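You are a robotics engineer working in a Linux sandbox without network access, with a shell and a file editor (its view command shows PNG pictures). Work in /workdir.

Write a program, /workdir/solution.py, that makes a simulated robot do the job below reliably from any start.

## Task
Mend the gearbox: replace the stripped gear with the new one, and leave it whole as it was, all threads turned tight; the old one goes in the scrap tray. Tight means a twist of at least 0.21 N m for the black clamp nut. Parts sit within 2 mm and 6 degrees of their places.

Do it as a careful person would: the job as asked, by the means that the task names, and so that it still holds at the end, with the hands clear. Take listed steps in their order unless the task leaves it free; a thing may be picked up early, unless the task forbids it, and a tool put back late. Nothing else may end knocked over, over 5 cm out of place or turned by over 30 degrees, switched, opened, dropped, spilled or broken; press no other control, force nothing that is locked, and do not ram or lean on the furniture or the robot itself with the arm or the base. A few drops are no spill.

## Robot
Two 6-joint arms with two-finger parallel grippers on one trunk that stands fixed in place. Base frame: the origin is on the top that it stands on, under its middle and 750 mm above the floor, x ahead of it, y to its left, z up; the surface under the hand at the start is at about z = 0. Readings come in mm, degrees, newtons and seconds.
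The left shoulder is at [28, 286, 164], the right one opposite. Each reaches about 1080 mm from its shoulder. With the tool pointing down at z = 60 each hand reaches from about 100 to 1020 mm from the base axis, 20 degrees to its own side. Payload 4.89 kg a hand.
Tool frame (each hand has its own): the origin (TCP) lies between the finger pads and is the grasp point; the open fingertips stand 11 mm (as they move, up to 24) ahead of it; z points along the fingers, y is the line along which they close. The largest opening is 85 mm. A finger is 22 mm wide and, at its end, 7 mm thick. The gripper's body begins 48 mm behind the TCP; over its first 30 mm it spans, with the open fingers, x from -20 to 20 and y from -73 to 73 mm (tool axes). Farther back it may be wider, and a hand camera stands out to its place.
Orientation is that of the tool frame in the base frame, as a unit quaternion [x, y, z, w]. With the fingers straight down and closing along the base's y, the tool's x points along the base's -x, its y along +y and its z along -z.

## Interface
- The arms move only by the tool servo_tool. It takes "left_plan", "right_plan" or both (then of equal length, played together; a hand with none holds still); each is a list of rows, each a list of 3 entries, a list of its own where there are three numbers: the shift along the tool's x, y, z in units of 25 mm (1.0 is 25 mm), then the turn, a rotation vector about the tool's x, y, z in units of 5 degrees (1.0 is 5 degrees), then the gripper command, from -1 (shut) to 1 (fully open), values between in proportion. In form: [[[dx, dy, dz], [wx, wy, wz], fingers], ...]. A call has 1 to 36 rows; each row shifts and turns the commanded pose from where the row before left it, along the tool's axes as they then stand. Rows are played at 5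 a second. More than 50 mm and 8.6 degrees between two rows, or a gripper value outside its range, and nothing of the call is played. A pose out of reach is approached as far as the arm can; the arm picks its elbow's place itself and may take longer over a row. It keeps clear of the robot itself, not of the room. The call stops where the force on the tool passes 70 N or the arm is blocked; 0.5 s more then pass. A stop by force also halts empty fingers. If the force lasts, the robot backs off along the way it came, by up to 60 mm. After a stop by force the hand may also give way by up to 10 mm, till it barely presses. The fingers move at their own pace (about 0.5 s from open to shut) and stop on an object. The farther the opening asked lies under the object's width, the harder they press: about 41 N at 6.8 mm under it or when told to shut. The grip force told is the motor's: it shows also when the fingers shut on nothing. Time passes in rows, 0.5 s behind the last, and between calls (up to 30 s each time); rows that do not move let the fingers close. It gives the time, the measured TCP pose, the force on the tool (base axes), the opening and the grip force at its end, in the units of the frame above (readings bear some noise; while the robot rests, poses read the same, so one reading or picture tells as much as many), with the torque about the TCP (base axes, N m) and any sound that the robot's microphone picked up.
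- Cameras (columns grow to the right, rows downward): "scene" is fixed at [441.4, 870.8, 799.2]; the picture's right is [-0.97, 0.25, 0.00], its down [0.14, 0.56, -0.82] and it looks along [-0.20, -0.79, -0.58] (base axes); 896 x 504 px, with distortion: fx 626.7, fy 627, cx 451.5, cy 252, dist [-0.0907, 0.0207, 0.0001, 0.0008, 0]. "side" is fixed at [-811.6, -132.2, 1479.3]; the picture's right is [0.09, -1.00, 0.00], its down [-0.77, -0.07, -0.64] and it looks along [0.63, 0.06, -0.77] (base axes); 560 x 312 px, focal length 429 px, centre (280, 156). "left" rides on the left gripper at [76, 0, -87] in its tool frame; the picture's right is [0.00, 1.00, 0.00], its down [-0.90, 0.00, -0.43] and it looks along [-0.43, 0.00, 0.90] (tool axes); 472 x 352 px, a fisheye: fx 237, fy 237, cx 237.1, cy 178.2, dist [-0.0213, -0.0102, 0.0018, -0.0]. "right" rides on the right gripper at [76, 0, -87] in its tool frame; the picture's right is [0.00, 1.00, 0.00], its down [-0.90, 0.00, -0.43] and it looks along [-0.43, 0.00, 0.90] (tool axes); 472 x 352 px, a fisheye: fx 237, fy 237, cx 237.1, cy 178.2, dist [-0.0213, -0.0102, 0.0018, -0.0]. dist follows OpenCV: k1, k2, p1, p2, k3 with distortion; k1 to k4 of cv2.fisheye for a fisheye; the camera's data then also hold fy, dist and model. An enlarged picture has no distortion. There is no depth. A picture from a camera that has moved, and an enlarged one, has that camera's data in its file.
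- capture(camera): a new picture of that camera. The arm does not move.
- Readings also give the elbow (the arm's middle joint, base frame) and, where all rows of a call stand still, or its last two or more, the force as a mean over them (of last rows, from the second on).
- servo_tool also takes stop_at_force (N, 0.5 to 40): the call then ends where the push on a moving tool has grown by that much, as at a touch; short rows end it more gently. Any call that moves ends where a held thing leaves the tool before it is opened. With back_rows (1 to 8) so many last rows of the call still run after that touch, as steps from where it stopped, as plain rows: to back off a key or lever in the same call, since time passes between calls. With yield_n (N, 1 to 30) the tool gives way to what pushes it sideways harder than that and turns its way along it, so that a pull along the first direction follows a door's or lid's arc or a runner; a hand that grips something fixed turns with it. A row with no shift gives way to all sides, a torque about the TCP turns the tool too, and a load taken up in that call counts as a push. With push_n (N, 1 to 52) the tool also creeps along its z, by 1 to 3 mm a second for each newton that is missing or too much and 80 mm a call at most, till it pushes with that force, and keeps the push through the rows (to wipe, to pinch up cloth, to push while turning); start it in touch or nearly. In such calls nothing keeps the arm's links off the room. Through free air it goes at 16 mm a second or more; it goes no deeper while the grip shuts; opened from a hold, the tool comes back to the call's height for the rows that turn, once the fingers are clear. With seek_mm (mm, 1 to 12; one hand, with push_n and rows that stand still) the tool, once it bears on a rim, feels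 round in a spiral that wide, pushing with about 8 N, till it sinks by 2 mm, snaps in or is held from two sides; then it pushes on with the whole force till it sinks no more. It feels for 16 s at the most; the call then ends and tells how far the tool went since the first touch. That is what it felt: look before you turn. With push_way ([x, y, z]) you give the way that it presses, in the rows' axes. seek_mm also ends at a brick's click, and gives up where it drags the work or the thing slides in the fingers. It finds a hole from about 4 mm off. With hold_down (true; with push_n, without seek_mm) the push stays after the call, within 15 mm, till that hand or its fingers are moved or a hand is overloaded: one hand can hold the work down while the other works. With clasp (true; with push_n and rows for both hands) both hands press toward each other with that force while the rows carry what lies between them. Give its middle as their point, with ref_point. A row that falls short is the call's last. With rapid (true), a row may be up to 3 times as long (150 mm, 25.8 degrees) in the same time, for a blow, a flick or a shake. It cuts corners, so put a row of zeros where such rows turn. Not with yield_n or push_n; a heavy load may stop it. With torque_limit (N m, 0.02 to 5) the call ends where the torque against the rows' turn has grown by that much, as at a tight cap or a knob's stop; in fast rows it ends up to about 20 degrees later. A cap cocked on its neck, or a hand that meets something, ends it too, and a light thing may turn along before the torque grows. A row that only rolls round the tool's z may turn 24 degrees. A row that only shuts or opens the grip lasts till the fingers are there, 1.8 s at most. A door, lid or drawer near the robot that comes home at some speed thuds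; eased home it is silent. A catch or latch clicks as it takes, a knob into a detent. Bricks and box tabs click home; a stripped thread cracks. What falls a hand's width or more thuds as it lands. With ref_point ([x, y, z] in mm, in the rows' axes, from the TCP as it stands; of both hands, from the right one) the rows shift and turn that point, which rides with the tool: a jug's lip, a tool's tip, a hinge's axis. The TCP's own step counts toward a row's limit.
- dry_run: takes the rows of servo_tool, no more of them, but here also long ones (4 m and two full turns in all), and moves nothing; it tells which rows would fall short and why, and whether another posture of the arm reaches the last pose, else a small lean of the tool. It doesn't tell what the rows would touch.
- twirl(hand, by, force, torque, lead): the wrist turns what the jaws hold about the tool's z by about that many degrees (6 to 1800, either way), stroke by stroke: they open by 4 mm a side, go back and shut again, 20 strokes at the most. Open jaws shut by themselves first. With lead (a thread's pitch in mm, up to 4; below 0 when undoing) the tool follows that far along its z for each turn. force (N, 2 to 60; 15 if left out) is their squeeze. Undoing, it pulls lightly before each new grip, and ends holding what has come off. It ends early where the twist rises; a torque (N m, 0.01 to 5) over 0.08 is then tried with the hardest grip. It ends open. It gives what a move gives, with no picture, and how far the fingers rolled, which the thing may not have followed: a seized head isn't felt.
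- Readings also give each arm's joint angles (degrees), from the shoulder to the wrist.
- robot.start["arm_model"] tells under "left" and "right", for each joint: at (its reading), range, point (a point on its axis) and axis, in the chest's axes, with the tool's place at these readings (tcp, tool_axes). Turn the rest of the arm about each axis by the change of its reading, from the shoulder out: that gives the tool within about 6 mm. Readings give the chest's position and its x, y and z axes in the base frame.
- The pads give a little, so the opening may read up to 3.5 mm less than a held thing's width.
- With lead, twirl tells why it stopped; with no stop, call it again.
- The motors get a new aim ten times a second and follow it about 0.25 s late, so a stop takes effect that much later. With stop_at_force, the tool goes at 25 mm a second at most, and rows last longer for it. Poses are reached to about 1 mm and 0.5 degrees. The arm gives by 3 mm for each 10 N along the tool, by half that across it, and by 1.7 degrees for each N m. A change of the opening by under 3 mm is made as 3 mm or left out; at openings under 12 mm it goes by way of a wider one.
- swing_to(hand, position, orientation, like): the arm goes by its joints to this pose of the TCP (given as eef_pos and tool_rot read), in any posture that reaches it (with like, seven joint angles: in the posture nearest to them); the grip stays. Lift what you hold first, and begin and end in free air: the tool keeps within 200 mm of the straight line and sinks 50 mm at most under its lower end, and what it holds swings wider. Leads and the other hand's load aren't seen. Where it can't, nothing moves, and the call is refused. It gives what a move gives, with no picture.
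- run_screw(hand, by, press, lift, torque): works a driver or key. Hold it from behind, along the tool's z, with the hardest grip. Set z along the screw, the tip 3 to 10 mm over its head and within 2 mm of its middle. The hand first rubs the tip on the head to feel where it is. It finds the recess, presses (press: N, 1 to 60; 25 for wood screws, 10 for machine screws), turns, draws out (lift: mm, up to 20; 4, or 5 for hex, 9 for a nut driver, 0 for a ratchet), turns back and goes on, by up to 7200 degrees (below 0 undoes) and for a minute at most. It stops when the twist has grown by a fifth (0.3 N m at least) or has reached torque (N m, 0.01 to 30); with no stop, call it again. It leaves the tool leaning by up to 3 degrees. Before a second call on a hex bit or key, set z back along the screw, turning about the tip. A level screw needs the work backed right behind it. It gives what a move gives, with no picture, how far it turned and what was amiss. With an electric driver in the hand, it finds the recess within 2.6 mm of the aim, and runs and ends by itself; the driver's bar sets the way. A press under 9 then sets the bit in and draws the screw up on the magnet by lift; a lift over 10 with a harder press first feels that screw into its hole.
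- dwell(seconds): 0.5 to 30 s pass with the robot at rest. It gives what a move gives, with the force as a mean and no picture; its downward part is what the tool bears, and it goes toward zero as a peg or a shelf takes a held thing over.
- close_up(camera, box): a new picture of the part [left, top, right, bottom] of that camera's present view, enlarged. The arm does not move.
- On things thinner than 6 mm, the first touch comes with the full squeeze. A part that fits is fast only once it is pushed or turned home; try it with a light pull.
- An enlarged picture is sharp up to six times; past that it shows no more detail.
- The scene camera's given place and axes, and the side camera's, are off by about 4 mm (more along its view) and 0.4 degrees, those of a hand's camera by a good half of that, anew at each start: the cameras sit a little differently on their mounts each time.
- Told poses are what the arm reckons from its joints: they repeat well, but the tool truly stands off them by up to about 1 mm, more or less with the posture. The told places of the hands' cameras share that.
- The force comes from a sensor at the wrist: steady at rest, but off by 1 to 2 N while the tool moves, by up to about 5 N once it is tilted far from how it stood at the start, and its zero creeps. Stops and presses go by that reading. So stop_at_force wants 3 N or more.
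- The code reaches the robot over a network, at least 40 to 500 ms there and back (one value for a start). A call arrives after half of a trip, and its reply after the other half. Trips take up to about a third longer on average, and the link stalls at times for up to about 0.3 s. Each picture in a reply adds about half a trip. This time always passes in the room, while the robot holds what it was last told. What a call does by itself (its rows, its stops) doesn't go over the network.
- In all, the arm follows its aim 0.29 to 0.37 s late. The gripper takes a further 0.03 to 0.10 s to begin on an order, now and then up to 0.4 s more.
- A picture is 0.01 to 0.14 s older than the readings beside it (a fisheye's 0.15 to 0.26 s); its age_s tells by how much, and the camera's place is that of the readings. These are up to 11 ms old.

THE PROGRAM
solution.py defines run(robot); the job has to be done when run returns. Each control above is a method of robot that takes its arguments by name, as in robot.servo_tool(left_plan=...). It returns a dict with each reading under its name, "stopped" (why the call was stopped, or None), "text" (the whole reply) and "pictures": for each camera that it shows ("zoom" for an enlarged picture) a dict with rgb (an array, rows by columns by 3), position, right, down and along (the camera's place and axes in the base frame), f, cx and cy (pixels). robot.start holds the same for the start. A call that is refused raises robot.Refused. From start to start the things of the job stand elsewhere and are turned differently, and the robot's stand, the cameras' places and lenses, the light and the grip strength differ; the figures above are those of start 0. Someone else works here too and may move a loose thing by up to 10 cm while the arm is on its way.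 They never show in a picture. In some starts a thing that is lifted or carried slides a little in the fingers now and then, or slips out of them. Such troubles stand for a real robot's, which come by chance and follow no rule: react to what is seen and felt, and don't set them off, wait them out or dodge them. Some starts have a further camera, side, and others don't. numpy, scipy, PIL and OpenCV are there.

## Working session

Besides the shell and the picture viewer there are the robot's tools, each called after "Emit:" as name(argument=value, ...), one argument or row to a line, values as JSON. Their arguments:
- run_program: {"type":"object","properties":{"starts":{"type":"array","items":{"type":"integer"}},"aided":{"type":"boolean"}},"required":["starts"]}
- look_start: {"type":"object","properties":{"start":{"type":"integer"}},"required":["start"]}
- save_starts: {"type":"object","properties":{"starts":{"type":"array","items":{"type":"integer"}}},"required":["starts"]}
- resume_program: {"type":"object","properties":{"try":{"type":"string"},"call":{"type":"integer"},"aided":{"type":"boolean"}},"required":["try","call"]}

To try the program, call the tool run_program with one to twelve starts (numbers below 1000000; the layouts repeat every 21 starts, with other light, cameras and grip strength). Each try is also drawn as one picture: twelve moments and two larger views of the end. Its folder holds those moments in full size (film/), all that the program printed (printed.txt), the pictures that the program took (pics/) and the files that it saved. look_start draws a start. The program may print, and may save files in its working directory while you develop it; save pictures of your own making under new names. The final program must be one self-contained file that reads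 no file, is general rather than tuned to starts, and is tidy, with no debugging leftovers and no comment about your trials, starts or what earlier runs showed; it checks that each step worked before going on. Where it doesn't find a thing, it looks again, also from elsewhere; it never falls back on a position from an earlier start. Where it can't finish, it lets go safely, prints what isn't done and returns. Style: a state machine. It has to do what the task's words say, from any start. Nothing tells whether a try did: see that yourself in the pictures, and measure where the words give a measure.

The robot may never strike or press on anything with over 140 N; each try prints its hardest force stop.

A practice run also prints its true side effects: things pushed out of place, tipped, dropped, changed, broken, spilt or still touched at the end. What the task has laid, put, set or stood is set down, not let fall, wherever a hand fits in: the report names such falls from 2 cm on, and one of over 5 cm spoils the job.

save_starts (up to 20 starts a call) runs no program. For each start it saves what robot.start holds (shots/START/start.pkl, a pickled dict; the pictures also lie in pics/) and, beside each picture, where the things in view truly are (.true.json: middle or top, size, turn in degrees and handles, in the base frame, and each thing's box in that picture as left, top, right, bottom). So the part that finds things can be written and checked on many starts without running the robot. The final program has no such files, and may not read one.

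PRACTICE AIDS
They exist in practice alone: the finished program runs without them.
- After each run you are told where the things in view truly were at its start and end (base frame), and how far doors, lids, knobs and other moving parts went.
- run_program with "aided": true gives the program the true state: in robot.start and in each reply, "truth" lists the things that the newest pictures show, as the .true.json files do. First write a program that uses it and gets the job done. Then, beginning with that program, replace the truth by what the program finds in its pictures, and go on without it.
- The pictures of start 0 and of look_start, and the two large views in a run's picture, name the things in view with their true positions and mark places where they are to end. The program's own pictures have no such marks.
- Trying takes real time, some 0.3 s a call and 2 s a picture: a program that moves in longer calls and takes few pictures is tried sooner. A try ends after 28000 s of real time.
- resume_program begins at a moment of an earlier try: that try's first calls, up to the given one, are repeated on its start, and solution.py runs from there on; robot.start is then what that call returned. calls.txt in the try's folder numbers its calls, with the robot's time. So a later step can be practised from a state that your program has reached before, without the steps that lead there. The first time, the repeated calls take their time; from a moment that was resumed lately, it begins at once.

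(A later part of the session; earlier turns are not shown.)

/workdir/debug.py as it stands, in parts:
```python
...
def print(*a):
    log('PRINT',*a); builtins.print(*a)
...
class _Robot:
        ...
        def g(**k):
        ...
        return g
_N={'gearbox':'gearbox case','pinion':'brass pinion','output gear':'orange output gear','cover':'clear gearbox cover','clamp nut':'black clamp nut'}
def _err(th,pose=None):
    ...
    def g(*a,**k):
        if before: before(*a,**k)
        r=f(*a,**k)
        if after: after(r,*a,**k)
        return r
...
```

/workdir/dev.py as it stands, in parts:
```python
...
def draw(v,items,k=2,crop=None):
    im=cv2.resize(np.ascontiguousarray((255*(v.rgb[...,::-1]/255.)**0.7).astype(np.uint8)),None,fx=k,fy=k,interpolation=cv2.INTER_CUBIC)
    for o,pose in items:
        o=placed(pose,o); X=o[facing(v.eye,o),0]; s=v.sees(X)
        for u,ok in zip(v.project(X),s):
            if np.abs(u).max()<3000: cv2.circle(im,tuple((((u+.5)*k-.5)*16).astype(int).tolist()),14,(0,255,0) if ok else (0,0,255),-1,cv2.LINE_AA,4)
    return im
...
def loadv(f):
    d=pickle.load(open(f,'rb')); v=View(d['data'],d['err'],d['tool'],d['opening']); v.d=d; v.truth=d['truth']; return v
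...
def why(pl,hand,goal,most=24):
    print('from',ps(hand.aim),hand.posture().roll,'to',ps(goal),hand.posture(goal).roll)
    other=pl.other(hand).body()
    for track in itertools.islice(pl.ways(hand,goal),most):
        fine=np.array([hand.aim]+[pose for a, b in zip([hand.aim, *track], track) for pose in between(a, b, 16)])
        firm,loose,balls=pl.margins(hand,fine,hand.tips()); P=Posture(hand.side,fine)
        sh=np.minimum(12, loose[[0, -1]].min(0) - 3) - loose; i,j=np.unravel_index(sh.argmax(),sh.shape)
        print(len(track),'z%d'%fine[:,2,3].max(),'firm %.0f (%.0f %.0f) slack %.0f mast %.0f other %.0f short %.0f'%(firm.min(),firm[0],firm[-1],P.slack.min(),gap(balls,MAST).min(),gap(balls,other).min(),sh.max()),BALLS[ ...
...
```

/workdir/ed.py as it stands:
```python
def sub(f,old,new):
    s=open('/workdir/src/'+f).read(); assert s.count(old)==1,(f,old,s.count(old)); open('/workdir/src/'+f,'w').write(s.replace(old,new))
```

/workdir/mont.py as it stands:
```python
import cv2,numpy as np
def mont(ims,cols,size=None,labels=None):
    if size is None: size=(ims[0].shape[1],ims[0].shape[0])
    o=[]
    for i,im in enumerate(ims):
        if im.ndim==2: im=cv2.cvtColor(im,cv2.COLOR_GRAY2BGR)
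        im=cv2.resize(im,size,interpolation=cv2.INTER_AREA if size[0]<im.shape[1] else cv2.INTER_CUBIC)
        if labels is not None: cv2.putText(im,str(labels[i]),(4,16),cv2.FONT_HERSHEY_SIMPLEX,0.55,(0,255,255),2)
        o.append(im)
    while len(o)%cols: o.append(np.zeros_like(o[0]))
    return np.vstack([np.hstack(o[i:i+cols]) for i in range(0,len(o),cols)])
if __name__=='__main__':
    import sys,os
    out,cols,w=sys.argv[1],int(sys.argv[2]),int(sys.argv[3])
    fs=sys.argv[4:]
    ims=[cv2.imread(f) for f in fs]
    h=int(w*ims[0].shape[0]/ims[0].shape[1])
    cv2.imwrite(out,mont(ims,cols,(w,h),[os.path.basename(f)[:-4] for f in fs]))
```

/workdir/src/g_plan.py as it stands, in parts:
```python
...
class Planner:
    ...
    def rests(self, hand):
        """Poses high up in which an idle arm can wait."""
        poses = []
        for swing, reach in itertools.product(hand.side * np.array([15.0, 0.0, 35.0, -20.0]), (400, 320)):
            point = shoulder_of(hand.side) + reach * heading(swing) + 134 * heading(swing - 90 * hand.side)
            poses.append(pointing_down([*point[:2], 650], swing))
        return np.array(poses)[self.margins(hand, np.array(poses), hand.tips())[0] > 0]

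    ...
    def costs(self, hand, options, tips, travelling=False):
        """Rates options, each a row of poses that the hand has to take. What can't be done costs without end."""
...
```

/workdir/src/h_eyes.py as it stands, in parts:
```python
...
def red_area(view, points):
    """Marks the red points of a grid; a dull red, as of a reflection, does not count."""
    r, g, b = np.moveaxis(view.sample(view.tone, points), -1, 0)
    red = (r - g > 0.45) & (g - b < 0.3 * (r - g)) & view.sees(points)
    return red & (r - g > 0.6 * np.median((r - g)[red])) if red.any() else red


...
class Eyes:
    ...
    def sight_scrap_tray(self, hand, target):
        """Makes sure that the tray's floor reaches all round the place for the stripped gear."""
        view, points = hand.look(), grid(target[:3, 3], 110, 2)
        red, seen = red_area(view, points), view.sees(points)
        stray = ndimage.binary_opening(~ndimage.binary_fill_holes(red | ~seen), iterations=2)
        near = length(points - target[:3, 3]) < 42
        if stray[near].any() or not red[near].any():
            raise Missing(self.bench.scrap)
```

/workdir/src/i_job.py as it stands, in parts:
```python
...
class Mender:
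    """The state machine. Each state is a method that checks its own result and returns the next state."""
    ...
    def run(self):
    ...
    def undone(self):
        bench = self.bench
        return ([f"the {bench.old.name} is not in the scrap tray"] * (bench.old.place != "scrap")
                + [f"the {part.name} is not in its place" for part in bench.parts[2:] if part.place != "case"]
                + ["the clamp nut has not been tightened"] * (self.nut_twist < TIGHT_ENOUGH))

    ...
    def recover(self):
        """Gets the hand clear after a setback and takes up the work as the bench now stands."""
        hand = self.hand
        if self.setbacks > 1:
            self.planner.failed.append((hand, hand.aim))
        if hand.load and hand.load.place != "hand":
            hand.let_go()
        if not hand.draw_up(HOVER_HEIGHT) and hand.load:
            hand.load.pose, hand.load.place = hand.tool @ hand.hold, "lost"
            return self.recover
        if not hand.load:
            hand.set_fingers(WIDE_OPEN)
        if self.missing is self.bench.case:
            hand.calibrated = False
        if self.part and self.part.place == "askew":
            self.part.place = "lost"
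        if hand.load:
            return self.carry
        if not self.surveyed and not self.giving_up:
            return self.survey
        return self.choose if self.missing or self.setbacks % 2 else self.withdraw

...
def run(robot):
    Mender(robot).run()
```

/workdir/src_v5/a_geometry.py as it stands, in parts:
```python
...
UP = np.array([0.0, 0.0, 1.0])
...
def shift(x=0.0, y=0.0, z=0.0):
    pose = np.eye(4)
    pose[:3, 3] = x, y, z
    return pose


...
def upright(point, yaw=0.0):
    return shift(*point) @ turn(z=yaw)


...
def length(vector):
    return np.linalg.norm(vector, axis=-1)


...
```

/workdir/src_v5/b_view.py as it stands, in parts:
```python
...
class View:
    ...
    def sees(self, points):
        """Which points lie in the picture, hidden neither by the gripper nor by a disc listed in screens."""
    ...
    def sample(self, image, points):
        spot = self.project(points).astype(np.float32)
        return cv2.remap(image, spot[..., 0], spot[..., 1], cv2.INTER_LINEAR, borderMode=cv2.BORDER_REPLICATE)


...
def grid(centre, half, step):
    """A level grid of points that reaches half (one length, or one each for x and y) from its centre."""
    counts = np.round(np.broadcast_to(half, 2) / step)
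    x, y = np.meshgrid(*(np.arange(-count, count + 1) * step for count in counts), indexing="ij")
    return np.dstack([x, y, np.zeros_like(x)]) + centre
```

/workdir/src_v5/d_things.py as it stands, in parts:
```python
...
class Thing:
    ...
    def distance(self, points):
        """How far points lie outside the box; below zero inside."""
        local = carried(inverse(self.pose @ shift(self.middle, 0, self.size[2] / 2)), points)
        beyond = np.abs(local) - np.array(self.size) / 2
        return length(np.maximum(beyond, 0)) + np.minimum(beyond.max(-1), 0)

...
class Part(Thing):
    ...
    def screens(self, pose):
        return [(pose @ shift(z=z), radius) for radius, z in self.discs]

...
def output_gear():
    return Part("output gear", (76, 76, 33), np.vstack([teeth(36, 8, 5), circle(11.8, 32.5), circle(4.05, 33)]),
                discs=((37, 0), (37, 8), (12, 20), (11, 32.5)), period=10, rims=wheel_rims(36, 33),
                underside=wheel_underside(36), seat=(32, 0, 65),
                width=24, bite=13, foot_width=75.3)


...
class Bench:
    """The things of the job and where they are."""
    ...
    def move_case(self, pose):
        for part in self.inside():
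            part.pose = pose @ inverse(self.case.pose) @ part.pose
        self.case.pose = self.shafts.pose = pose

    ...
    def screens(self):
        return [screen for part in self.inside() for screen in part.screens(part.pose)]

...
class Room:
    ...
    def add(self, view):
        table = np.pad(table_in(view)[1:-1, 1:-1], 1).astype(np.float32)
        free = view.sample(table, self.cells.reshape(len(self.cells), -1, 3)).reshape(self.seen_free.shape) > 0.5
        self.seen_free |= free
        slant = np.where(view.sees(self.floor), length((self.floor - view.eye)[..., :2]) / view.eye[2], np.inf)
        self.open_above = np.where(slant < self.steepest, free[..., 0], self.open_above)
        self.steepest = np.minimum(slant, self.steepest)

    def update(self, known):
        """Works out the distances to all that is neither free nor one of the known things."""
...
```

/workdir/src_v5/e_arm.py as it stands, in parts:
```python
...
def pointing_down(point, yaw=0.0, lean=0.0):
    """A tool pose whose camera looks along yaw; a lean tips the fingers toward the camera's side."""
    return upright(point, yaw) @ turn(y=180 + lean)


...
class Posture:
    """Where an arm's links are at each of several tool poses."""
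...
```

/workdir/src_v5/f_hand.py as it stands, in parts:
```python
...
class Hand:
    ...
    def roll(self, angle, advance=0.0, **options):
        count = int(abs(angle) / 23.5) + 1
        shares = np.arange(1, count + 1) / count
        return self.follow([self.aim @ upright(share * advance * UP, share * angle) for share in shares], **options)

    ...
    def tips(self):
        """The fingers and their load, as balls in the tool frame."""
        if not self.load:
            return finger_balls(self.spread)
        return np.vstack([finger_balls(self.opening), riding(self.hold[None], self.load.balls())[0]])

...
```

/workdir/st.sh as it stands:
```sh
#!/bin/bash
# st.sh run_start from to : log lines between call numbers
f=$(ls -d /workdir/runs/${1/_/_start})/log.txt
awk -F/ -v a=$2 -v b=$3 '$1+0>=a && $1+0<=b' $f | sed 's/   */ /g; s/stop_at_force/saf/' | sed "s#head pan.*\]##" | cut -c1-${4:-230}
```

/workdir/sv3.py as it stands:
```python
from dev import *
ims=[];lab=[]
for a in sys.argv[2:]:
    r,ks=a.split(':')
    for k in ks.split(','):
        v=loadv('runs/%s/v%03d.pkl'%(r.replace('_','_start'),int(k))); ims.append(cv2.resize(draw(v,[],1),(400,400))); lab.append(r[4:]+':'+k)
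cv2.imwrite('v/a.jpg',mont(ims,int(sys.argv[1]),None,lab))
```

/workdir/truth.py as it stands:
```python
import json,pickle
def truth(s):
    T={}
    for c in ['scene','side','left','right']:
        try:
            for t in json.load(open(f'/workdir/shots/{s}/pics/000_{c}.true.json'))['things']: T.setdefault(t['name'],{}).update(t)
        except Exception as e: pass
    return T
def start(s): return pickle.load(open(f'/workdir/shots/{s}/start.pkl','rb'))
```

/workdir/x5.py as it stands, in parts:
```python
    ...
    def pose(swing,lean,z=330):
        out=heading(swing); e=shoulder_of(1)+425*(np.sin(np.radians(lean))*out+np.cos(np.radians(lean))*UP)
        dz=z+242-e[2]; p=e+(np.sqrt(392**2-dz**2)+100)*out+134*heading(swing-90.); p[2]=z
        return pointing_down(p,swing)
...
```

```bash
cd /workdir && python3 sv3.py 3 031_348:46,47,48,49,50,6 && ./st.sh 031_348 319 360 170 | grep -v " loc "; grep "sight_scrap\|identify\|scrap tray" runs/031_start348/log.txt | head -5 | cut -c1-250
```

```text
319/643 PRINT set_down: the scrap tray is not where it was expected
319/643 STATE recover stripped gear scrap left cpu169
319/643 STATE set_down stripped gear table left cpu169
321/648 l 13 (265.4 832.6 152.7) q-161 F (4.0 -1.2 2.1) T0.36 op 26.7 35.8
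322/648 sight_load 4.8 hold (-20.3 0.1 30.8) (264.7 839.1 116.4) y-158.1 t4.9 err (-0.2 0.2 -0.5) y-0 truetilt 5
323/654 l 23 {'saf': 5} (265.1 836.2 47.6) q-161 F (3.9 -1.0 2.0) T0.33 op 26.7 35.8
324/657 l 11 {'saf': 4} (265.3 836.5 35.9) q-161 F (3.6 -1.2 2.8) T0.29 op 26.7 35.7 stopped in row 9 (left hand): touch
324/657 STATE release stripped gear table left cpu170
325/658 l 1 (265.3 836.5 35.8) q-161 F (3.5 -1.5 2.4) T0.29 op 38.3 0.1
326/660 l 5 (263.8 836.0 152.4) q-161 F (3.8 -1.3 1.6) T0.29 op 38.3 0.1
327/661 l 1 (265.0 835.9 152.2) q-161 F (3.2 -1.0 1.6) T0.24 op 85.3 0.0
328/661 sight stripped gear None (265.1 839.9 0.0) y-158.0 t0.0 err (0.1 -0.1 0.1) y0 truetilt 0
328/661 STATE search stripped gear table left cpu171
330/687 r 3 (401.5 -374.3 649.7) q-0 F (1.1 -0.4 0.4) T0.01 op 85.3 0.0
332/713 r 4 (457.6 -286.9 650.0) q0 F (1.1 -1.4 -0.1) T0.00 op 85.3 0.1
334/735 r 3 (377.7 -286.4 650.1) q0 F (0.6 -0.5 -0.6) T0.00 op 85.3 0.2
336/755 r 7 (461.5 -541.0 649.6) q-1 F (1.0 0.0 -0.3) T0.01 op 85.3 0.0
336/755 find scrap tray False (87.1 746.5 0.0) y111.4 t0.0 err (-0.9 6.5 -0.5) y-1 truetilt 0
336/755 PRINT search: the scrap tray is not to be seen
336/755 STATE recover stripped gear table left cpu274
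337/773 l 1 (264.7 836.0 152.2) q-161 F (3.1 -0.8 1.7) T0.23 op 85.3 0.0
337/773 STATE search stripped gear table left cpu274
339/774 r 3 (395.8 -494.8 649.2) q-1 F (1.2 -0.4 -0.3) T0.00 op 85.3 0.0
341/790 r 9 (387.6 -157.7 650.2) q0 F (0.9 -1.1 -0.3) T0.01 op 85.3 0.0
343/802 r 3 (313.0 -185.2 650.0) q0 F (0.9 -0.7 -0.3) T0.00 op 85.3 0.0
345/835 r 7 (478.7 -395.8 650.1) q-0 F (0.4 -0.6 -0.4) T-0.01 op 85.3 0.2
345/835 find scrap tray False (87.1 746.5 0.0) y111.4 t0.0 err (-0.9 6.5 -0.5) y-1 truetilt 0
345/835 PRINT search: the scrap tray is not to be seen
345/835 STATE recover stripped gear table left cpu358
346/858 l 1 (264.8 836.0 152.2) q-161 F (3.4 -0.3 1.7) T0.29 op 85.3 0.0
346/858 STATE search stripped gear table left cpu358
348/860 r 3 (401.5 -374.3 649.6) q-0 F (0.9 -0.7 -0.1) T0.02 op 85.3 0.1
350/877 r 4 (457.5 -286.9 650.0) q0 F (0.3 -1.0 -0.7) T0.02 op 85.3 0.0
352/893 r 3 (377.5 -287.2 649.8) q0 F (0.9 -0.9 -0.5) T0.01 op 85.3 0.1
354/909 r 7 (462.4 -541.0 649.0) q-0 F (-0.1 -0.4 -0.2) T0.00 op 85.3 0.0
356/927 r 3 (396.3 -495.3 649.8) q-1 F (0.4 -0.6 -0.3) T0.01 op 85.3 0.2
356/927 find scrap tray False (87.1 746.5 0.0) y111.4 t0.0 err (-0.9 6.5 -0.5) y-1 truetilt 0
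356/927 PRINT search: the scrap tray is not to be seen
356/927 STATE recover stripped gear table left cpu436
357/945 l 1 (264.8 836.1 152.2) q-161 F (2.9 -0.5 1.8) T0.22 op 85.3 0.0
357/945 STATE search stripped gear table left cpu436
359/948 r 9 (387.5 -158.5 650.4) q0 F (1.3 -0.6 -0.4) T0.02 op 85.3 0.0
20/24 STATE identify None None left cpu2
319/643 PRINT set_down: the scrap tray is not where it was expected
336/755   find scrap tray False (87.1 746.5 0.0) y111.4 t0.0 err (-0.9 6.5 -0.5) y-1 truetilt 0
336/755 PRINT search: the scrap tray is not to be seen
345/835   find scrap tray False (87.1 746.5 0.0) y111.4 t0.0 err (-0.9 6.5 -0.5) y-1 truetilt 0
```

View /workdir/v/a.jpg

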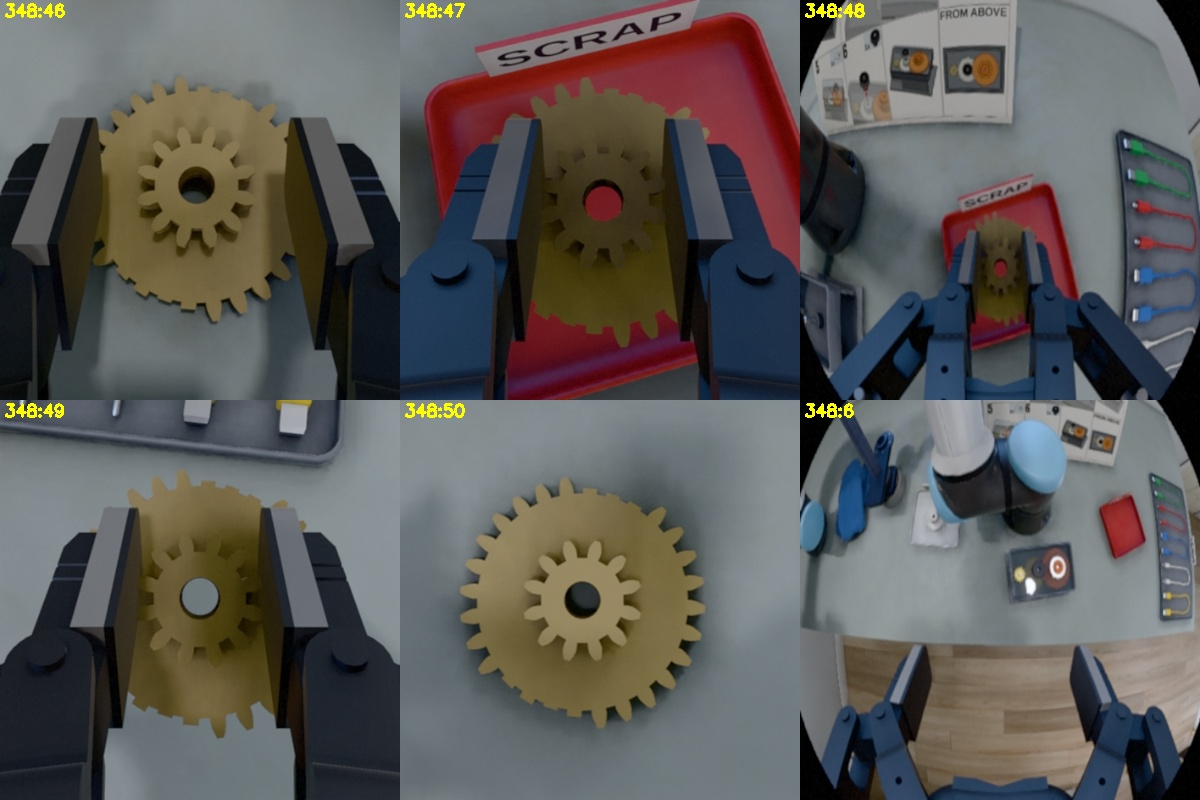

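```bash
cd /workdir && cat dev.py | head -60; sed -n 1,100p mock.py
```

```text
import glob,pickle,sys,os,time
for _f in sorted(glob.glob('/workdir/src/*.py')): exec(compile(open(_f).read(),_f,'exec'))
from mont import mont
np.set_printoptions(suppress=True,linewidth=200,precision=2)
def load(f,err=np.eye(4),h=None):
    P=pickle.load(open(f,'rb')); st=P['state']
    h=h or min(('left','right'),key=lambda h:np.linalg.norm(np.array(st[h+'_eef_pos'])-P['position']))
    T=shift(*st[h+'_eef_pos']); T[:3,:3]=Rotation.from_quat(st[h+'_tool_rot']).as_matrix()
    v=View(P,err,T,st[h+'_opening']); v.hand=h; v.truth={t['name']:t for t in P.get('truth') or []}; return v
def draw(v,items,k=2,crop=None):
    im=cv2.resize(np.ascontiguousarray((255*(v.rgb[...,::-1]/255.)**0.7).astype(np.uint8)),None,fx=k,fy=k,interpolation=cv2.INTER_CUBIC)
    for o,pose in items:
        o=placed(pose,o); X=o[facing(v.eye,o),0]; s=v.sees(X)
        for u,ok in zip(v.project(X),s):
            if np.abs(u).max()<3000: cv2.circle(im,tuple((((u+.5)*k-.5)*16).astype(int).tolist()),14,(0,255,0) if ok else (0,0,255),-1,cv2.LINE_AA,4)
    return im
def ps(T): return '(%.2f %.2f %.2f) yaw %.2f tilt %.2f'%(*T[:3,3],yaw_of(T),tilt_of(T))
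def loadv(f):
    d=pickle.load(open(f,'rb')); v=View(d['data'],d['err'],d['tool'],d['opening']); v.d=d; v.truth=d['truth']; return v
BALLS=['foot']*3+['sh']*1+['up']*11+['el']*2+['fore']*10+['w1']*4+['w2']*4+['w3']*4+['body']*3+['cam']*2+['kn']*5+['f']*8+['load']*99
def why(pl,hand,goal,most=24):
    print('from',ps(hand.aim),hand.posture().roll,'to',ps(goal),hand.posture(goal).roll)
    other=pl.other(hand).body()
    for track in itertools.islice(pl.ways(hand,goal),most):
        fine=np.array([hand.aim]+[pose for a, b in zip([hand.aim, *track], track) for pose in between(a, b, 16)])
        firm,loose,balls=pl.margins(hand,fine,hand.tips()); P=Posture(hand.side,fine)
        sh=np.minimum(12, loose[[0, -1]].min(0) - 3) - loose; i,j=np.unravel_index(sh.argmax(),sh.shape)
        print(len(track),'z%d'%fine[:,2,3].max(),'firm %.0f (%.0f %.0f) slack %.0f mast %.0f other %.0f short %.0f'%(firm.min(),firm[0],firm[-1],P.slack.min(),gap(balls,MAST).min(),gap(balls,other).min(),sh.max()),BALLS[j+15],balls[i,j+15,:3].round())
import json
def loadp(f,err=np.eye(4),opening=85,ref='runs/027_start228/v043.pkl'):
    d=json.load(open(f+'.json')); d['rgb']=cv2.imread(f+'.png')[...,::-1].copy()
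    v=View(d,err,np.eye(4),opening); r=loadv(ref)
    v.tool=v.told@inverse(r.told)@r.tool; return v
"""kinematic mock: perception replaced by truth; checks planning in all layouts"""
import sys,os
from dev import *
from truth import truth,start
import json
def full_truth(s):
    T={}
    for k in (s%21,s%21+21):
        if k<40: T.update(truth(k))
    for f in glob.glob(f'/workdir/runs/008_start{s%21}/sv*.pkl'): T.update(load(f).truth)
    for f in glob.glob(f'/workdir/overviews/{s%21}/*.pkl'): T.update(loadv(f).truth)
    T.setdefault('gearbox leaflet',dict(centre=[-170,600,133],yaw=70))
    return T
class Mock:
    class Refused(Exception): pass
    def __init__(s,n):
        s.start=start(n); s.T=full_truth(n); s.t=0; s.n=0; s.pose={}; s.op={}; s.minleaf=1e9; s.mins={}
        for h in ('left','right'):
            T=shift(*s.start[h+'_eef_pos']); T[:3,:3]=Rotation.from_quat(s.start[h+'_tool_rot']).as_matrix(); s.pose[h]=T; s.op[h]=85
        s.thread=2100; s.on=True
        L=s.T['gearbox leaflet']; s.leaf=upright([*L['centre'][:2],0],L['yaw'])
        if carried(inverse(s.leaf),s.T['gearbox case']['centre'])[1]>0: s.leaf=s.leaf@turn(z=180)
        s.leafpts=carried(s.leaf,[[x,-96+t*140,t*265] for x in np.linspace(-210,210,30) for t in np.linspace(0,1,22)])
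    def dry_run(s,**k): s.t+=.3; return {'text':'ok'}
    def servo_tool(s,**k):
        h='left' if 'left_plan' in k else 'right'; rows=k[h+'_plan']; assert 1<=len(rows)<=36; stop=None; m=s.m
        hand=[x for x in m.hands if x.name==h][0]; tw=0
        for d,w,g in rows:
            assert length(np.array(d))*25<=50 and (length(np.array(w))*5<=8.6 or (abs(w[2])*5<=24 and abs(w[0])+abs(w[1])<1e-5)),(d,w); assert -1<=g<=1
            new=s.pose[h]@shift(*np.array(d)*25)@turn(*np.array(w)*5)
            s.op[h]=max((g+1)*42.5,m.part.width if m.part and hand is m.hand else 0); s.t+=.2
            if hand.load is m.bench.nut and g==-1 and s.on:
                s.thread+=w[2]*5; tw=max(0,s.thread-2090)*.013
                if 'torque_limit' in k and tw>.12: stop='torque'
                if 'stop_at_force' in k and d[2]<0:
                    if s.thread>0: stop="row's line"; break
                    s.on=False
            if hand.load and 'stop_at_force' in k and new[2,3]<s.pose[h][2,3]:
                isn=hand.load is m.bench.nut and m.goal=='case'
                if (new@hand.hold)[2,3]<m.target[2,3]+6*isn-1:
                    if isn: s.on=True; s.thread=1
                    stop="row's line"; break
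            s.pose[h]=new
            P=Posture(hand.side,new[None]); B=np.hstack([P.whole,riding(new[None],hand.tips())])
            o=m.planner.other(hand); B0=B.copy(); B[:,4:15,3]-=21
            for n,v in (('leaf',gap(B,np.c_[s.leafpts,np.zeros(len(s.leafpts))])[0]),('other',gap(B0,o.body())[0]),('own',gap(P.end,P.root)[0]),('mast',gap(B,MAST)[0]),('slack',P.slack[0])): s.mins[n]=min(s.mins.get(n,1e9),round(v))
            if os.environ.get('LEAF'):
                gl=np.array([gap(B[:,i:i+1],np.c_[s.leafpts,np.zeros(len(s.leafpts))])[0] for i in range(B.shape[1])]) if gap(B,np.c_[s.leafpts,np.zeros(len(s.leafpts))])[0]<float(os.environ['LEAF']) else None
                if gl is not None:
                    import traceback; i=gl.argmin(); print('LEAF',h,round(gl[i]),BALLS[i],B[0,i].round(),'room',m.room.gaps(B)[0,i].round(),ps(new),[f.name for f in traceback.extract_stack()[3:-1]])
            if stop: break
        s.t+=.8; s.n+=1
        o={'stopped':stop,'text':'','time':s.t}
        for h in s.pose: o.update({h+'_eef_pos':s.pose[h][:3,3],h+'_tool_rot':Rotation.from_matrix(s.pose[h][:3,:3]).as_quat(),h+'_opening':s.op[h],h+'_wrist_force':[0,0,0],h+'_wrist_torque':[0,0,tw],h+'_finger_force':33})
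        return o
def go(n,verbose=False):
    r=Mock(n); m=r.m=Mender(r); T=r.T; b=m.bench; E=m.eyes
    P=lambda k,z=0,c='centre':upright([*T[k][c][:2],z],T[k]['yaw'])
    def overlook(hand):
        if getattr(r,'done',0): return
        r.done=1; fs=glob.glob(f'/workdir/overviews/{n%21}/*.pkl')
        if fs:
            for f in fs: m.room.add(loadv(f))
        else:
            R=m.room; loc=carried(inverse(r.leaf),R.floor); occ=(abs(loc[...,0])<215)&(abs(loc[...,1])<100)
            occ|=(R.floor[...,0]>(330 if n%21==12 else 620))
            R.seen_free[:]=R.seen_free|~occ[...,None]
            for s in (1,-1,0): R.seen_free[length(R.floor-[60*abs(s),420*s,0])<85,0]=False
    E.overlook=overlook
    globals()['red_tray']=sys.modules['dev'].red_tray=lambda *a:P('gears scrap',0,'top')
    E.guesses=lambda t:[P('gearbox case') if t is b.case else P('new gear')]
    def find(t,g,tries=3):
        for hand in E.vantages(g[:3,3]+t.size[2]/2*UP): E.note(t,g); return True
    E.find=find
    def cal(h,t): m.planner.roll_range(h,h.aim); h.calibrated=True; r.t+=12; return True
    E.calibrate=cal
    for k in dir(E):
        if k.startswith('sight') or k.startswith('confirm'): setattr(E,k,lambda *a,**k:True)
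    E.sight=lambda h,p:h.calibrated or cal(h,p)
    for h in m.hands: h.look=lambda:None
    tv=m.planner.travel
    def travel(h,g):
        try: tv(h,g)
        except Trouble:
            if os.environ.get('WHY'): why(m.planner,h,g); sys.exit()
            raise
    m.planner.travel=travel
    out=[]; rel=m.release
    def release():
        out.append('%s:%s%s>%s'%(m.part.name[:3],m.hand.name[0],'%.0f'%(180-tilt_of(m.hand.aim)) if tilt_of(m.hand.aim)<175 else '',m.goal[0] if m.goal!='table' else '(%d,%d)'%tuple(m.target[:2,3]))); return rel()
    m.release=release
    m.leave_off=lambda:None
    t=time.time(); m.run()
    print(n,'OK' if m.nut_twist else 'FAIL','t%.0f n%d cpu%.0f'%(r.t,r.n,time.time()-t),m.room.back,*r.mins.values(),' '.join(out),flush=True)
if __name__=='__main__':
    for n in map(int,sys.argv[1:]): go(n)
```

```bash
cd /workdir && cat > rep.py <<'EOF'
"""rebuild a Mender from a debug run: rep(run, view number) -> m with room, things by truth, hand at that view's tool"""
from dev import *
from truth import start
class Dummy:
    class Refused(Exception): pass
    def __init__(s): s.start=start(0)
    def dry_run(s,**k): return {'text':'ok'}
N={'pinion':'brass pinion','output gear':'orange output gear','cover':'clear gearbox cover','clamp nut':'black clamp nut'}
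def V(run,k): return loadv('runs/%s/v%03d.pkl'%(run.replace('_','_start'),k))
def rep(run,k):
    m=Mender(Dummy()); b=m.bench; T={}
    for i in range(1,7): m.room.add(V(run,i))
    for i in range(1,k+1): T.update(V(run,i).truth)
    P=lambda k,z=0,c='centre':upright([*T[k][c][:2],z],T[k]['yaw'])
    b.move_case(P('gearbox case')); b.scrap.pose=P('gears scrap',0,'top')
    t0={}
    for i in range(1,9): t0.update(V(run,i).truth)
    b.spares.pose=upright([*t0['new gear']['centre'][:2],0],t0['new gear']['yaw'])
    for p in b.parts:
        t=T[N.get(p.name,p.name)]; p.pose=P(N.get(p.name,p.name),t['centre'][2]-p.size[2]/2)@shift(-p.middle); p.place='case' if t['centre'][2]>50 else 'table'
    m.planner.things=b.standing; m.room.update([b.case,b.scrap,b.spares]); m.T=T
    for h in m.hands: h.aim=h.tool=m.planner.rests(h)[0]
    return m
EOF
cat > t35.py <<'EOF'
from rep import *
m=rep('031_348',50); L,R=m.hands; L.aim=L.tool=V('031_348',50).tool
v=V('031_348',48); g=m.bench.old; pose=upright([103.1,731.9,117],-67.9); v.screens=g.screens(pose)
for target in (upright([101,731,4]),):
    points=grid(target[:3,3],110,2); red,seen=red_area(v,points),v.sees(points)
    stray=ndimage.binary_opening(~ndimage.binary_fill_holes(red|~seen),iterations=2); d=length(points-target[:3,3])
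    print('nearest stray',d[stray].min(),'red near',red[d<42].sum(),'seen near',seen[d<42].sum())
    im=v.sample(v.rgb,points)[...,::-1].copy(); im2=im.copy(); im2[~seen]=0; im2[stray]=(0,255,0); im2[red]=(0,0,255); im2[abs(d-42)<1]=255
    cv2.imwrite('v/a.jpg',cv2.resize(np.hstack([im,im2]),None,fx=4,fy=4,interpolation=0))
point=m.bench.scrap.pose[:3,3]+25*UP
views=list(itertools.product(range(0,360,30),(15,0,-15)))
tools=np.array([pointing_down(point,y,l)@shift(14,0,-300) for y,l in views])
c=m.planner.costs(L,tools[:,None],L.tips(),travelling=True)
print([(views[i],round(c[i]),round(Posture(1,tools[i:i+1]).roll[0])) for i in np.argsort(c) if c[i]<np.inf])
why(m.planner,L,tools[c.argmin()],10)
why(m.planner,L,m.planner.rests(L)[0],10)
EOF
python3 t35.py
```

```text
nearest stray 76.55063683601855 red near 0 seen near 0
[((60, -15), 14, 89), ((30, -15), 19, 115), ((0, -15), 21, 135), ((210, 15), 21, -72), ((240, 15), 23, -102), ((180, 15), 25, -48), ((90, -15), 28, 42)]
from (265.00 835.90 152.20) yaw 96.77 tilt 141.34 [160.62] to (42.42 661.05 311.15) yaw -120.00 tilt 165.00 [88.56]
18 z311 firm -35 (9 18) slack 28 mast 168 other 279 short 17 w2 [231. 575. 296.]
18 z311 firm -35 (9 18) slack 28 mast 168 other 279 short 17 w2 [231. 575. 296.]
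19 z311 firm -35 (9 18) slack 27 mast 139 other 266 short 8 w2 [242. 576. 297.]
23 z311 firm -35 (9 18) slack 28 mast 211 other 323 short 16 w2 [226. 587. 296.]
23 z311 firm -35 (9 18) slack 28 mast 264 other 381 short 36 f [ 90. 868. 231.]
21 z311 firm -35 (9 18) slack 28 mast 161 other 278 short -3 w2 [254. 589. 280.]
22 z311 firm -35 (9 18) slack 27 mast 135 other 266 short -3 w2 [254. 589. 280.]
26 z311 firm -35 (9 18) slack 28 mast 203 other 321 short -3 w2 [254. 589. 280.]
26 z311 firm -35 (9 18) slack 28 mast 257 other 381 short 36 f [ 90. 868. 257.]
22 z311 firm -35 (9 18) slack 28 mast 155 other 278 short -3 w2 [254. 589. 280.]
from (265.00 835.90 152.20) yaw 96.77 tilt 141.34 [160.62] to (481.05 394.09 650.00) yaw -165.00 tilt 180.00 [0.]
16 z650 firm 9 (9 22) slack 22 mast 139 other 323 short 24 kn [348. 754. 283.]
16 z650 firm 9 (9 22) slack 22 mast 139 other 323 short 24 kn [348. 754. 283.]
18 z650 firm 9 (9 22) slack 22 mast 184 other 355 short 43 f [376. 763. 261.]
21 z650 firm 9 (9 22) slack 22 mast 184 other 355 short 49 f [381. 791. 249.]
23 z650 firm 9 (9 22) slack 22 mast 193 other 403 short 65 f [397. 836. 238.]
18 z650 firm 9 (9 22) slack 22 mast 142 other 322 short 10 kn [337. 773. 295.]
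21 z650 firm 9 (9 22) slack 22 mast 183 other 351 short 27 f [364. 777. 281.]
22 z650 firm 9 (9 22) slack 22 mast 187 other 353 short 33 f [365. 802. 269.]
25 z650 firm 9 (9 22) slack 22 mast 193 other 403 short 43 f [375. 837. 259.]
18 z650 firm 9 (9 22) slack 22 mast 147 other 321 short -3 w2 [254. 589. 280.]
```

View /workdir/v/a.jpg

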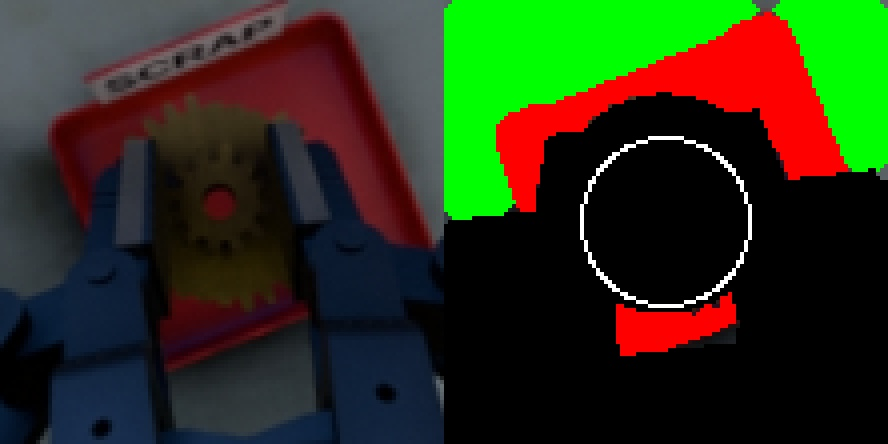

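```bash
cd /workdir && python3 - <<'EOF'
from ed import sub
sub('h_eyes.py','''        near = length(points - target[:3, 3]) < 42
        if stray[near].any() or not red[near].any():
''','''        distance = length(points - target[:3, 3])
        if distance[stray].min(initial=70) < max(42, distance[red].min(initial=70) + 5):
''')
sub('i_job.py','''        return self.choose if self.missing or self.setbacks % 2 else self.withdraw''','''        return self.choose if self.setbacks % 2 else self.withdraw''')
EOF
for r in 337 341 343 347 348; do echo == $r; grep -v " loc \|sightings\|settle" runs/031_start$r/log.txt | grep -B5 "cannot make way" | sed 's/   */ /g; s/ F (.*op/ op/' | cut -c1-170 | head -16; done
```

```text
== 337
348/752 l 8 (467.1 -196.9 338.2) q-109 op 85.3 0.1
351/758 l 24 (297.1 -241.9 336.6) q63 op 85.3 0.0
354/760 r 4 (404.1 -374.3 648.3) q-0 op 84.7 0.1
356/763 l 12 (388.0 -255.7 351.5) q144 op 85.3 0.0
358/763 DRY right hand would fall short: row 2, 3, 4, 5, 6, 7 (row 2: the arm would meet the other arm; short by 13.0 mm and 3.0 degrees; another posture of the arm reach
358/763 PRINT search: the right arm cannot make way
== 341
418/1102 r 21 (481.9 -394.2 652.2) q-0 op 85.3 0.2
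418/1102 STATE search cover table left cpu533
420/1107 l 20 (279.3 -69.7 337.8) q-106 op 85.3 0.1
423/1109 r 5 (466.1 -540.2 652.2) q0 op 85.3 0.2
425/1114 l 20 (109.8 -116.0 337.9) q77 op 85.3 0.1
426/1114 PRINT search: the right arm cannot make way
== 343
744/2360 r 36 (398.6 -374.8 653.7) q-0 op 85.1 0.0
746/2371 l 36 (-21.0 267.3 327.5) q94 op 84.8 0.2
747/2372 l 1 (-21.1 267.2 327.4) q94 op 84.8 0.1
750/2382 l 25 (311.3 186.3 652.3) q0 op 84.8 0.1
752/2387 r 20 (119.3 190.9 327.8) q-52 op 85.1 0.1
753/2387 PRINT search: the left arm cannot make way
753/2387 STATE recover clamp nut table left cpu1354
754/2390 l 1 (311.0 186.2 652.3) q0 op 84.8 0.1
754/2390 STATE search clamp nut table left cpu1354
756/2396 r 22 (-47.9 121.8 339.9) q-129 op 85.1 0.0
757/2396 PRINT search: the left arm cannot make way
757/2396 STATE recover clamp nut table left cpu1359
758/2402 l 1 (311.1 186.2 652.3) q0 op 84.8 0.1
758/2402 STATE withdraw clamp nut table left cpu1359
758/2402 PRINT withdraw: the left arm cannot make way
758/2402 STATE recover clamp nut table left cpu1364
== 347
202/377 r 10 (464.1 -540.3 649.7) q-0 op 85.3 0.0
204/384 l 23 (139.6 -100.5 337.5) q104 op 85.3 0.1
207/388 l 12 (211.9 -42.9 351.9) q-4 op 85.3 0.1
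210/422 l 9 (193.7 -86.9 370.0) q-66 op 85.3 0.1
213/428 l 16 (56.9 -166.0 370.1) q82 op 85.3 0.1
214/428 PRINT search: the right arm cannot make way
--
434/1063 r 18 (481.6 -391.8 649.5) q1 op 85.3 0.1
436/1069 l 22 (193.4 -86.2 365.9) q-65 op 85.3 0.0
439/1073 r 7 (316.4 -181.0 650.4) q0 op 85.3 0.0
441/1077 l 12 (159.9 -171.8 379.9) q-143 op 85.3 0.0
444/1083 l 23 (135.4 -157.7 380.2) q39 op 85.3 0.0
445/1083 PRINT search: the right arm cannot make way
== 348
176/294 l 5 (459.9 286.7 649.7) q0 op 85.3 0.0
178/297 r 8 (316.7 267.2 338.3) q-96 op 85.3 0.1
181/299 l 4 (402.9 373.8 649.2) q-1 op 85.3 0.0
183/305 r 23 (292.1 281.2 345.7) q86 op 85.3 0.0
185/305 DRY left hand would fall short: row 9 (row 9: the arm would meet the other arm; short by 15.0 mm and 5.0 degrees; no clear posture reaches the last pose from here
185/305 PRINT search: the left arm cannot make way
```

```bash
cd /workdir && for r in 343 347 349 353; do echo == $r; grep -v " loc \|sightings\|settle\|STATE" runs/031_start$r/log.txt | grep -B4 "slipped out" | grep -v "^--" | sed 's/   */ /g; s/the commanded pose.*//' | cut -c1-170 ; done; echo; grep -B7 "gearbox is not where" runs/031_start353/log.txt | sed 's/   */ /g' | cut -c1-170
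```

```text
== 343
110/233 l 11 {'stop_at_force': 5} (208.5 -170.8 152.3) q-74 F (-0.4 0.4 -1.1) T-0.01 op 38.0 43.8
112/236 l 3 (263.5 -53.6 152.6) q-93 F (-0.1 0.6 0.1) T-0.01 op 44.9 0.0
112/236 INJECTED DROP cover (245.8 -92.4 123.4) y-52.2 t0.2
113/238 l 1 (263.5 -53.6 152.5) q-93 F (-0.4 0.3 -0.1) T0.00 op 0.0 36.2
113/238 PRINT set_down: the cover slipped out of the fingers
144/347 l 5 {'stop_at_force': 6} (201.5 -163.6 125.0) q-74 F (-0.2 -0.7 -0.1) T0.02 op 50.5 0.1
145/349 l 1 (201.5 -163.7 125.1) q-74 F (-0.4 0.8 2.0) T-0.01 op 38.0 45.0
146/352 l 7 {'stop_at_force': 5} (201.7 -164.3 151.5) q-74 F (-0.2 -0.3 -2.3) T0.01 op 38.0 44.5
148/360 l 24 (530.7 279.5 224.0) q-77 F (0.6 0.4 0.1) T-0.01 op 0.0 33.3 heard: thud stopped in row 22 (left hand): the held thing left the tool; 
148/360 PRINT set_down: the cover slipped out of the fingers
330/766 l 6 (532.6 280.7 152.2) q63 F (0.0 0.2 -2.1) T-0.02 op 37.6 45.0
332/776 l 22 (217.1 -55.6 318.8) q5 F (0.2 -0.3 -0.3) T0.00 op 44.9 0.1 heard: thud
332/776 INJECTED DROP cover (229.6 -35.1 283.9) y-105.4 t0.1
333/777 l 1 (217.3 -56.3 318.6) q5 F (0.7 0.0 -0.2) T-0.01 op 0.0 36.1
333/777 PRINT aim: the cover slipped out of the fingers
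== 347
193/361 l 11 {'stop_at_force': 5} (148.6 -165.9 152.1) q-42 F (-0.3 0.3 -1.6) T0.00 op 38.1 43.3
195/367 l 6 (219.3 -55.1 200.4) q-62 F (-0.3 -0.3 -0.3) T0.02 op 44.9 0.1
195/367 INJECTED DROP cover (195.9 -92.1 171.8) y-25.3 t0.2
196/368 l 1 (219.3 -55.2 200.3) q-62 F (-0.2 -0.2 -0.3) T0.01 op 0.0 33.2
196/368 PRINT set_down: the cover slipped out of the fingers
244/542 l 11 {'stop_at_force': 5} (148.5 -166.0 152.9) q-41 F (0.0 0.0 -1.6) T0.00 op 38.1 44.0
246/552 l 24 (532.3 257.6 152.9) q-106 F (0.1 0.1 -1.2) T0.02 op 38.1 43.7
247/552 sight_load 0.7 hold (0.2 0.2 28.7) (532.5 257.8 124.2) y-19.1 t0.7 err (0.3 -0.6 0.1) y-0 truetilt 0
248/563 l 24 {'stop_at_force': 5} (532.0 257.1 40.4) q-106 F (0.0 -0.1 0.8) T0.01 op 0.0 31.2 stopped in row 24 (left hand): the held thing left the tool; 
248/563 PRINT set_down: the cover slipped out of the fingers
404/940 l 6 (525.2 260.8 151.5) q-16 F (0.4 0.0 -1.9) T-0.02 op 38.1 43.5
406/946 l 13 (329.4 -14.2 329.3) q24 F (0.5 0.2 -0.4) T0.01 op 44.9 0.1 heard: thud
406/946 INJECTED DROP cover (352.9 20.1 301.2) y-19.5 t0.2
407/948 l 1 (327.9 -14.8 328.9) q24 F (0.3 0.3 -0.3) T0.01 op 0.0 35.4
407/948 PRINT aim: the cover slipped out of the fingers
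== 349
110/233 l 11 {'stop_at_force': 5} (242.1 -321.0 152.7) q60 F (0.3 0.1 -2.4) T-0.04 op 38.0 38.0
112/240 l 3 (239.6 -321.5 284.6) q60 F (0.5 0.1 -0.5) T-0.01 op 44.8 0.1
112/240 INJECTED DROP cover (240.0 -321.2 210.6) y-96.2 t0.1
113/242 l 1 (240.0 -321.5 284.6) q60 F (0.3 0.2 -0.4) T-0.01 op 0.0 30.8
113/242 PRINT set_down: the cover slipped out of the fingers
337/693 r 7 (314.4 -183.8 650.3) q1 F (0.8 -0.6 0.2) T0.01 op 84.8 0.0
339/700 l 14 (502.7 -139.4 335.3) q57 F (0.2 0.5 0.1) T0.00 op 44.8 0.1 heard: thud
339/700 INJECTED DROP cover (520.9 -101.0 307.3) y-69.9 t0.1
340/703 l 1 (502.5 -140.2 335.1) q57 F (0.4 0.2 0.1) T-0.01 op 0.0 30.8
340/703 PRINT aim: the cover slipped out of the fingers
373/817 l 3 (562.4 -42.5 131.1) q65 F (-0.2 0.7 0.1) T0.00 op 50.5 0.0
374/822 l 21 {'stop_at_force': 6} (562.1 -41.8 31.1) q65 F (0.3 -0.3 -0.2) T0.02 op 50.5 0.0
375/824 l 1 (562.0 -41.7 31.3) q65 F (0.1 -0.2 0.2) T0.01 op 37.5 37.4
376/826 l 26 {'stop_at_force': 5} (561.5 -41.7 64.9) q65 F (-0.2 -0.1 0.6) T0.01 op 0.0 29.7 stopped in row 8 (left hand): the held thing left the tool; 
376/826 PRINT lift: the cover slipped out of the fingers
== 353
108/203 l 11 {'stop_at_force': 5} (481.7 222.0 152.5) q-3 F (0.3 -0.6 -1.3) T0.01 op 38.0 43.8
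110/206 l 7 (506.5 45.0 153.1) q-37 F (0.2 -0.5 0.4) T0.03 op 44.8 0.0
110/206 INJECTED DROP cover (502.6 70.5 123.5) y34.2 t0.1
111/207 l 1 (506.6 45.3 153.3) q-37 F (0.1 -0.5 0.3) T0.03 op 0.0 36.1
111/207 PRINT set_down: the cover slipped out of the fingers
240/482 l 3 (431.4 40.3 64.6) q140 F (0.5 -0.2 0.2) T0.02 op 36.1 0.1
241/484 l 7 {'stop_at_force': 6} (431.3 40.4 36.6) q140 F (0.4 -0.5 0.4) T0.03 op 36.1 0.0
242/485 l 1 (431.3 40.3 36.7) q140 F (0.6 -0.5 0.8) T0.04 op 23.6 44.0
243/486 l 6 (431.7 41.0 145.8) q140 F (1.0 -0.4 -0.4) T0.01 op 0.0 34.4 stopped in row 5 (left hand): the held thing left the tool; 
243/486 PRINT lift: the output gear slipped out of the fingers
304/633 l 6 (550.3 -76.3 151.4) q-21 F (0.9 -0.9 -1.4) T0.02 op 37.6 44.2
306/636 l 10 (505.8 101.1 152.1) q48 F (1.0 -0.6 0.6) T0.03 op 44.8 0.0
306/636 INJECTED DROP cover (510.4 83.4 123.4) y-11.0 t0.5
307/638 l 1 (505.9 100.9 152.2) q49 F (0.6 -1.2 -0.1) T0.02 op 0.0 31.5
307/638 PRINT aim: the cover slipped out of the fingers

370/812 loc v74 n279 share 0.44 (475.1 194.1 0.0) y79.0 t0.0 d (0.0 3.7 0.0) -0.4
370/812 loc v74 n96 share 0.00 (465.5 137.5 54.2) y78.4 t0.0 d (1.0 -1.6 0.0) 0.0
370/812 loc v74 n96 share 0.00 (465.5 137.5 54.2) y64.5 t0.0 d (1.0 -1.6 0.0) -13.9
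370/812 loc v74 n354 share 0.11 (473.4 177.7 54.3) y79.1 t0.0 d (1.2 -0.7 0.0) 0.9
370/812 loc v74 n354 share 0.23 (473.0 177.6 54.3) y47.2 t0.0 d (0.8 -0.8 0.0) -31.0
370/812 loc v74 n375 share 0.01 (480.4 225.1 65.0) y79.6 t0.0 d (-1.1 -0.5 0.0) 0.3
370/812 loc v74 n375 share 0.15 (482.2 223.6 65.0) y76.9 t0.0 d (0.7 -2.0 0.0) -2.5
370/812 PRINT aim: the gearbox is not where it was expected
--
410/902 loc v86 n279 share 0.45 (475.4 193.1 0.0) y79.2 t0.0 d (1.2 3.1 0.0) -0.2
410/902 loc v86 n96 share 0.18 (465.1 138.2 54.2) y79.5 t0.0 d (0.3 0.1 0.0) 0.9
410/902 loc v86 n96 share 0.32 (463.8 136.5 54.2) y71.0 t0.0 d (-1.0 -1.6 0.0) -7.6
410/902 loc v86 n354 share 0.13 (472.4 177.3 54.3) y47.2 t0.0 d (-0.1 -0.0 0.0) -0.2
410/902 loc v86 n354 share 0.19 (471.8 175.9 54.3) y69.9 t0.0 d (-0.7 -1.5 0.0) 22.5
410/902 loc v86 n375 share 0.23 (481.0 222.7 65.0) y77.9 t0.0 d (-0.6 -1.9 0.0) -1.6
410/902 loc v86 n375 share 0.19 (481.0 223.1 65.0) y77.2 t0.0 d (-0.5 -1.5 0.0) -2.3
410/902 PRINT aim: the gearbox is not where it was expected
```

```bash
cd /workdir && grep "INJECTED" runs/031_start341/log.txt; cat > t36.py <<'EOF'
from rep import *
ims=[]
for k,p in ((74,upright([475.1,194.1,0],79)),(86,upright([475.4,193.1,0],79.2))):
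    v=V('031_353',k); b=Bench(); ims.append(cv2.resize(draw(v,[(b.case.outline,p)],2),(700,700)))
cv2.imwrite('v/a.jpg',np.hstack(ims))
EOF
python3 t36.py; grep -h "sight_case" runs/0{24,28,30,31}*/log.txt | grep -o "err ([^)]*)" | tr -d 'er()' | awk '{d=sqrt($1*$1+$2*$2); n++; if(d>1.5)a++; if(d>2.2)b++; if(d>3)c++} END{print n,a,b,c}'; grep -c "gearbox is not" runs/0{2,3}*/printed.txt | grep -v ":0"
```

```text
121/248 INJECTED DROP cover (182.2 -68.3 195.3) y-108.4 t0.2
269/583 INJECTED DROP cover (373.7 55.6 231.3) y-43.9 t0.1
556 17 1 
runs/025_start109/printed.txt:1
runs/025_start123/printed.txt:4
runs/031_start353/printed.txt:2
```

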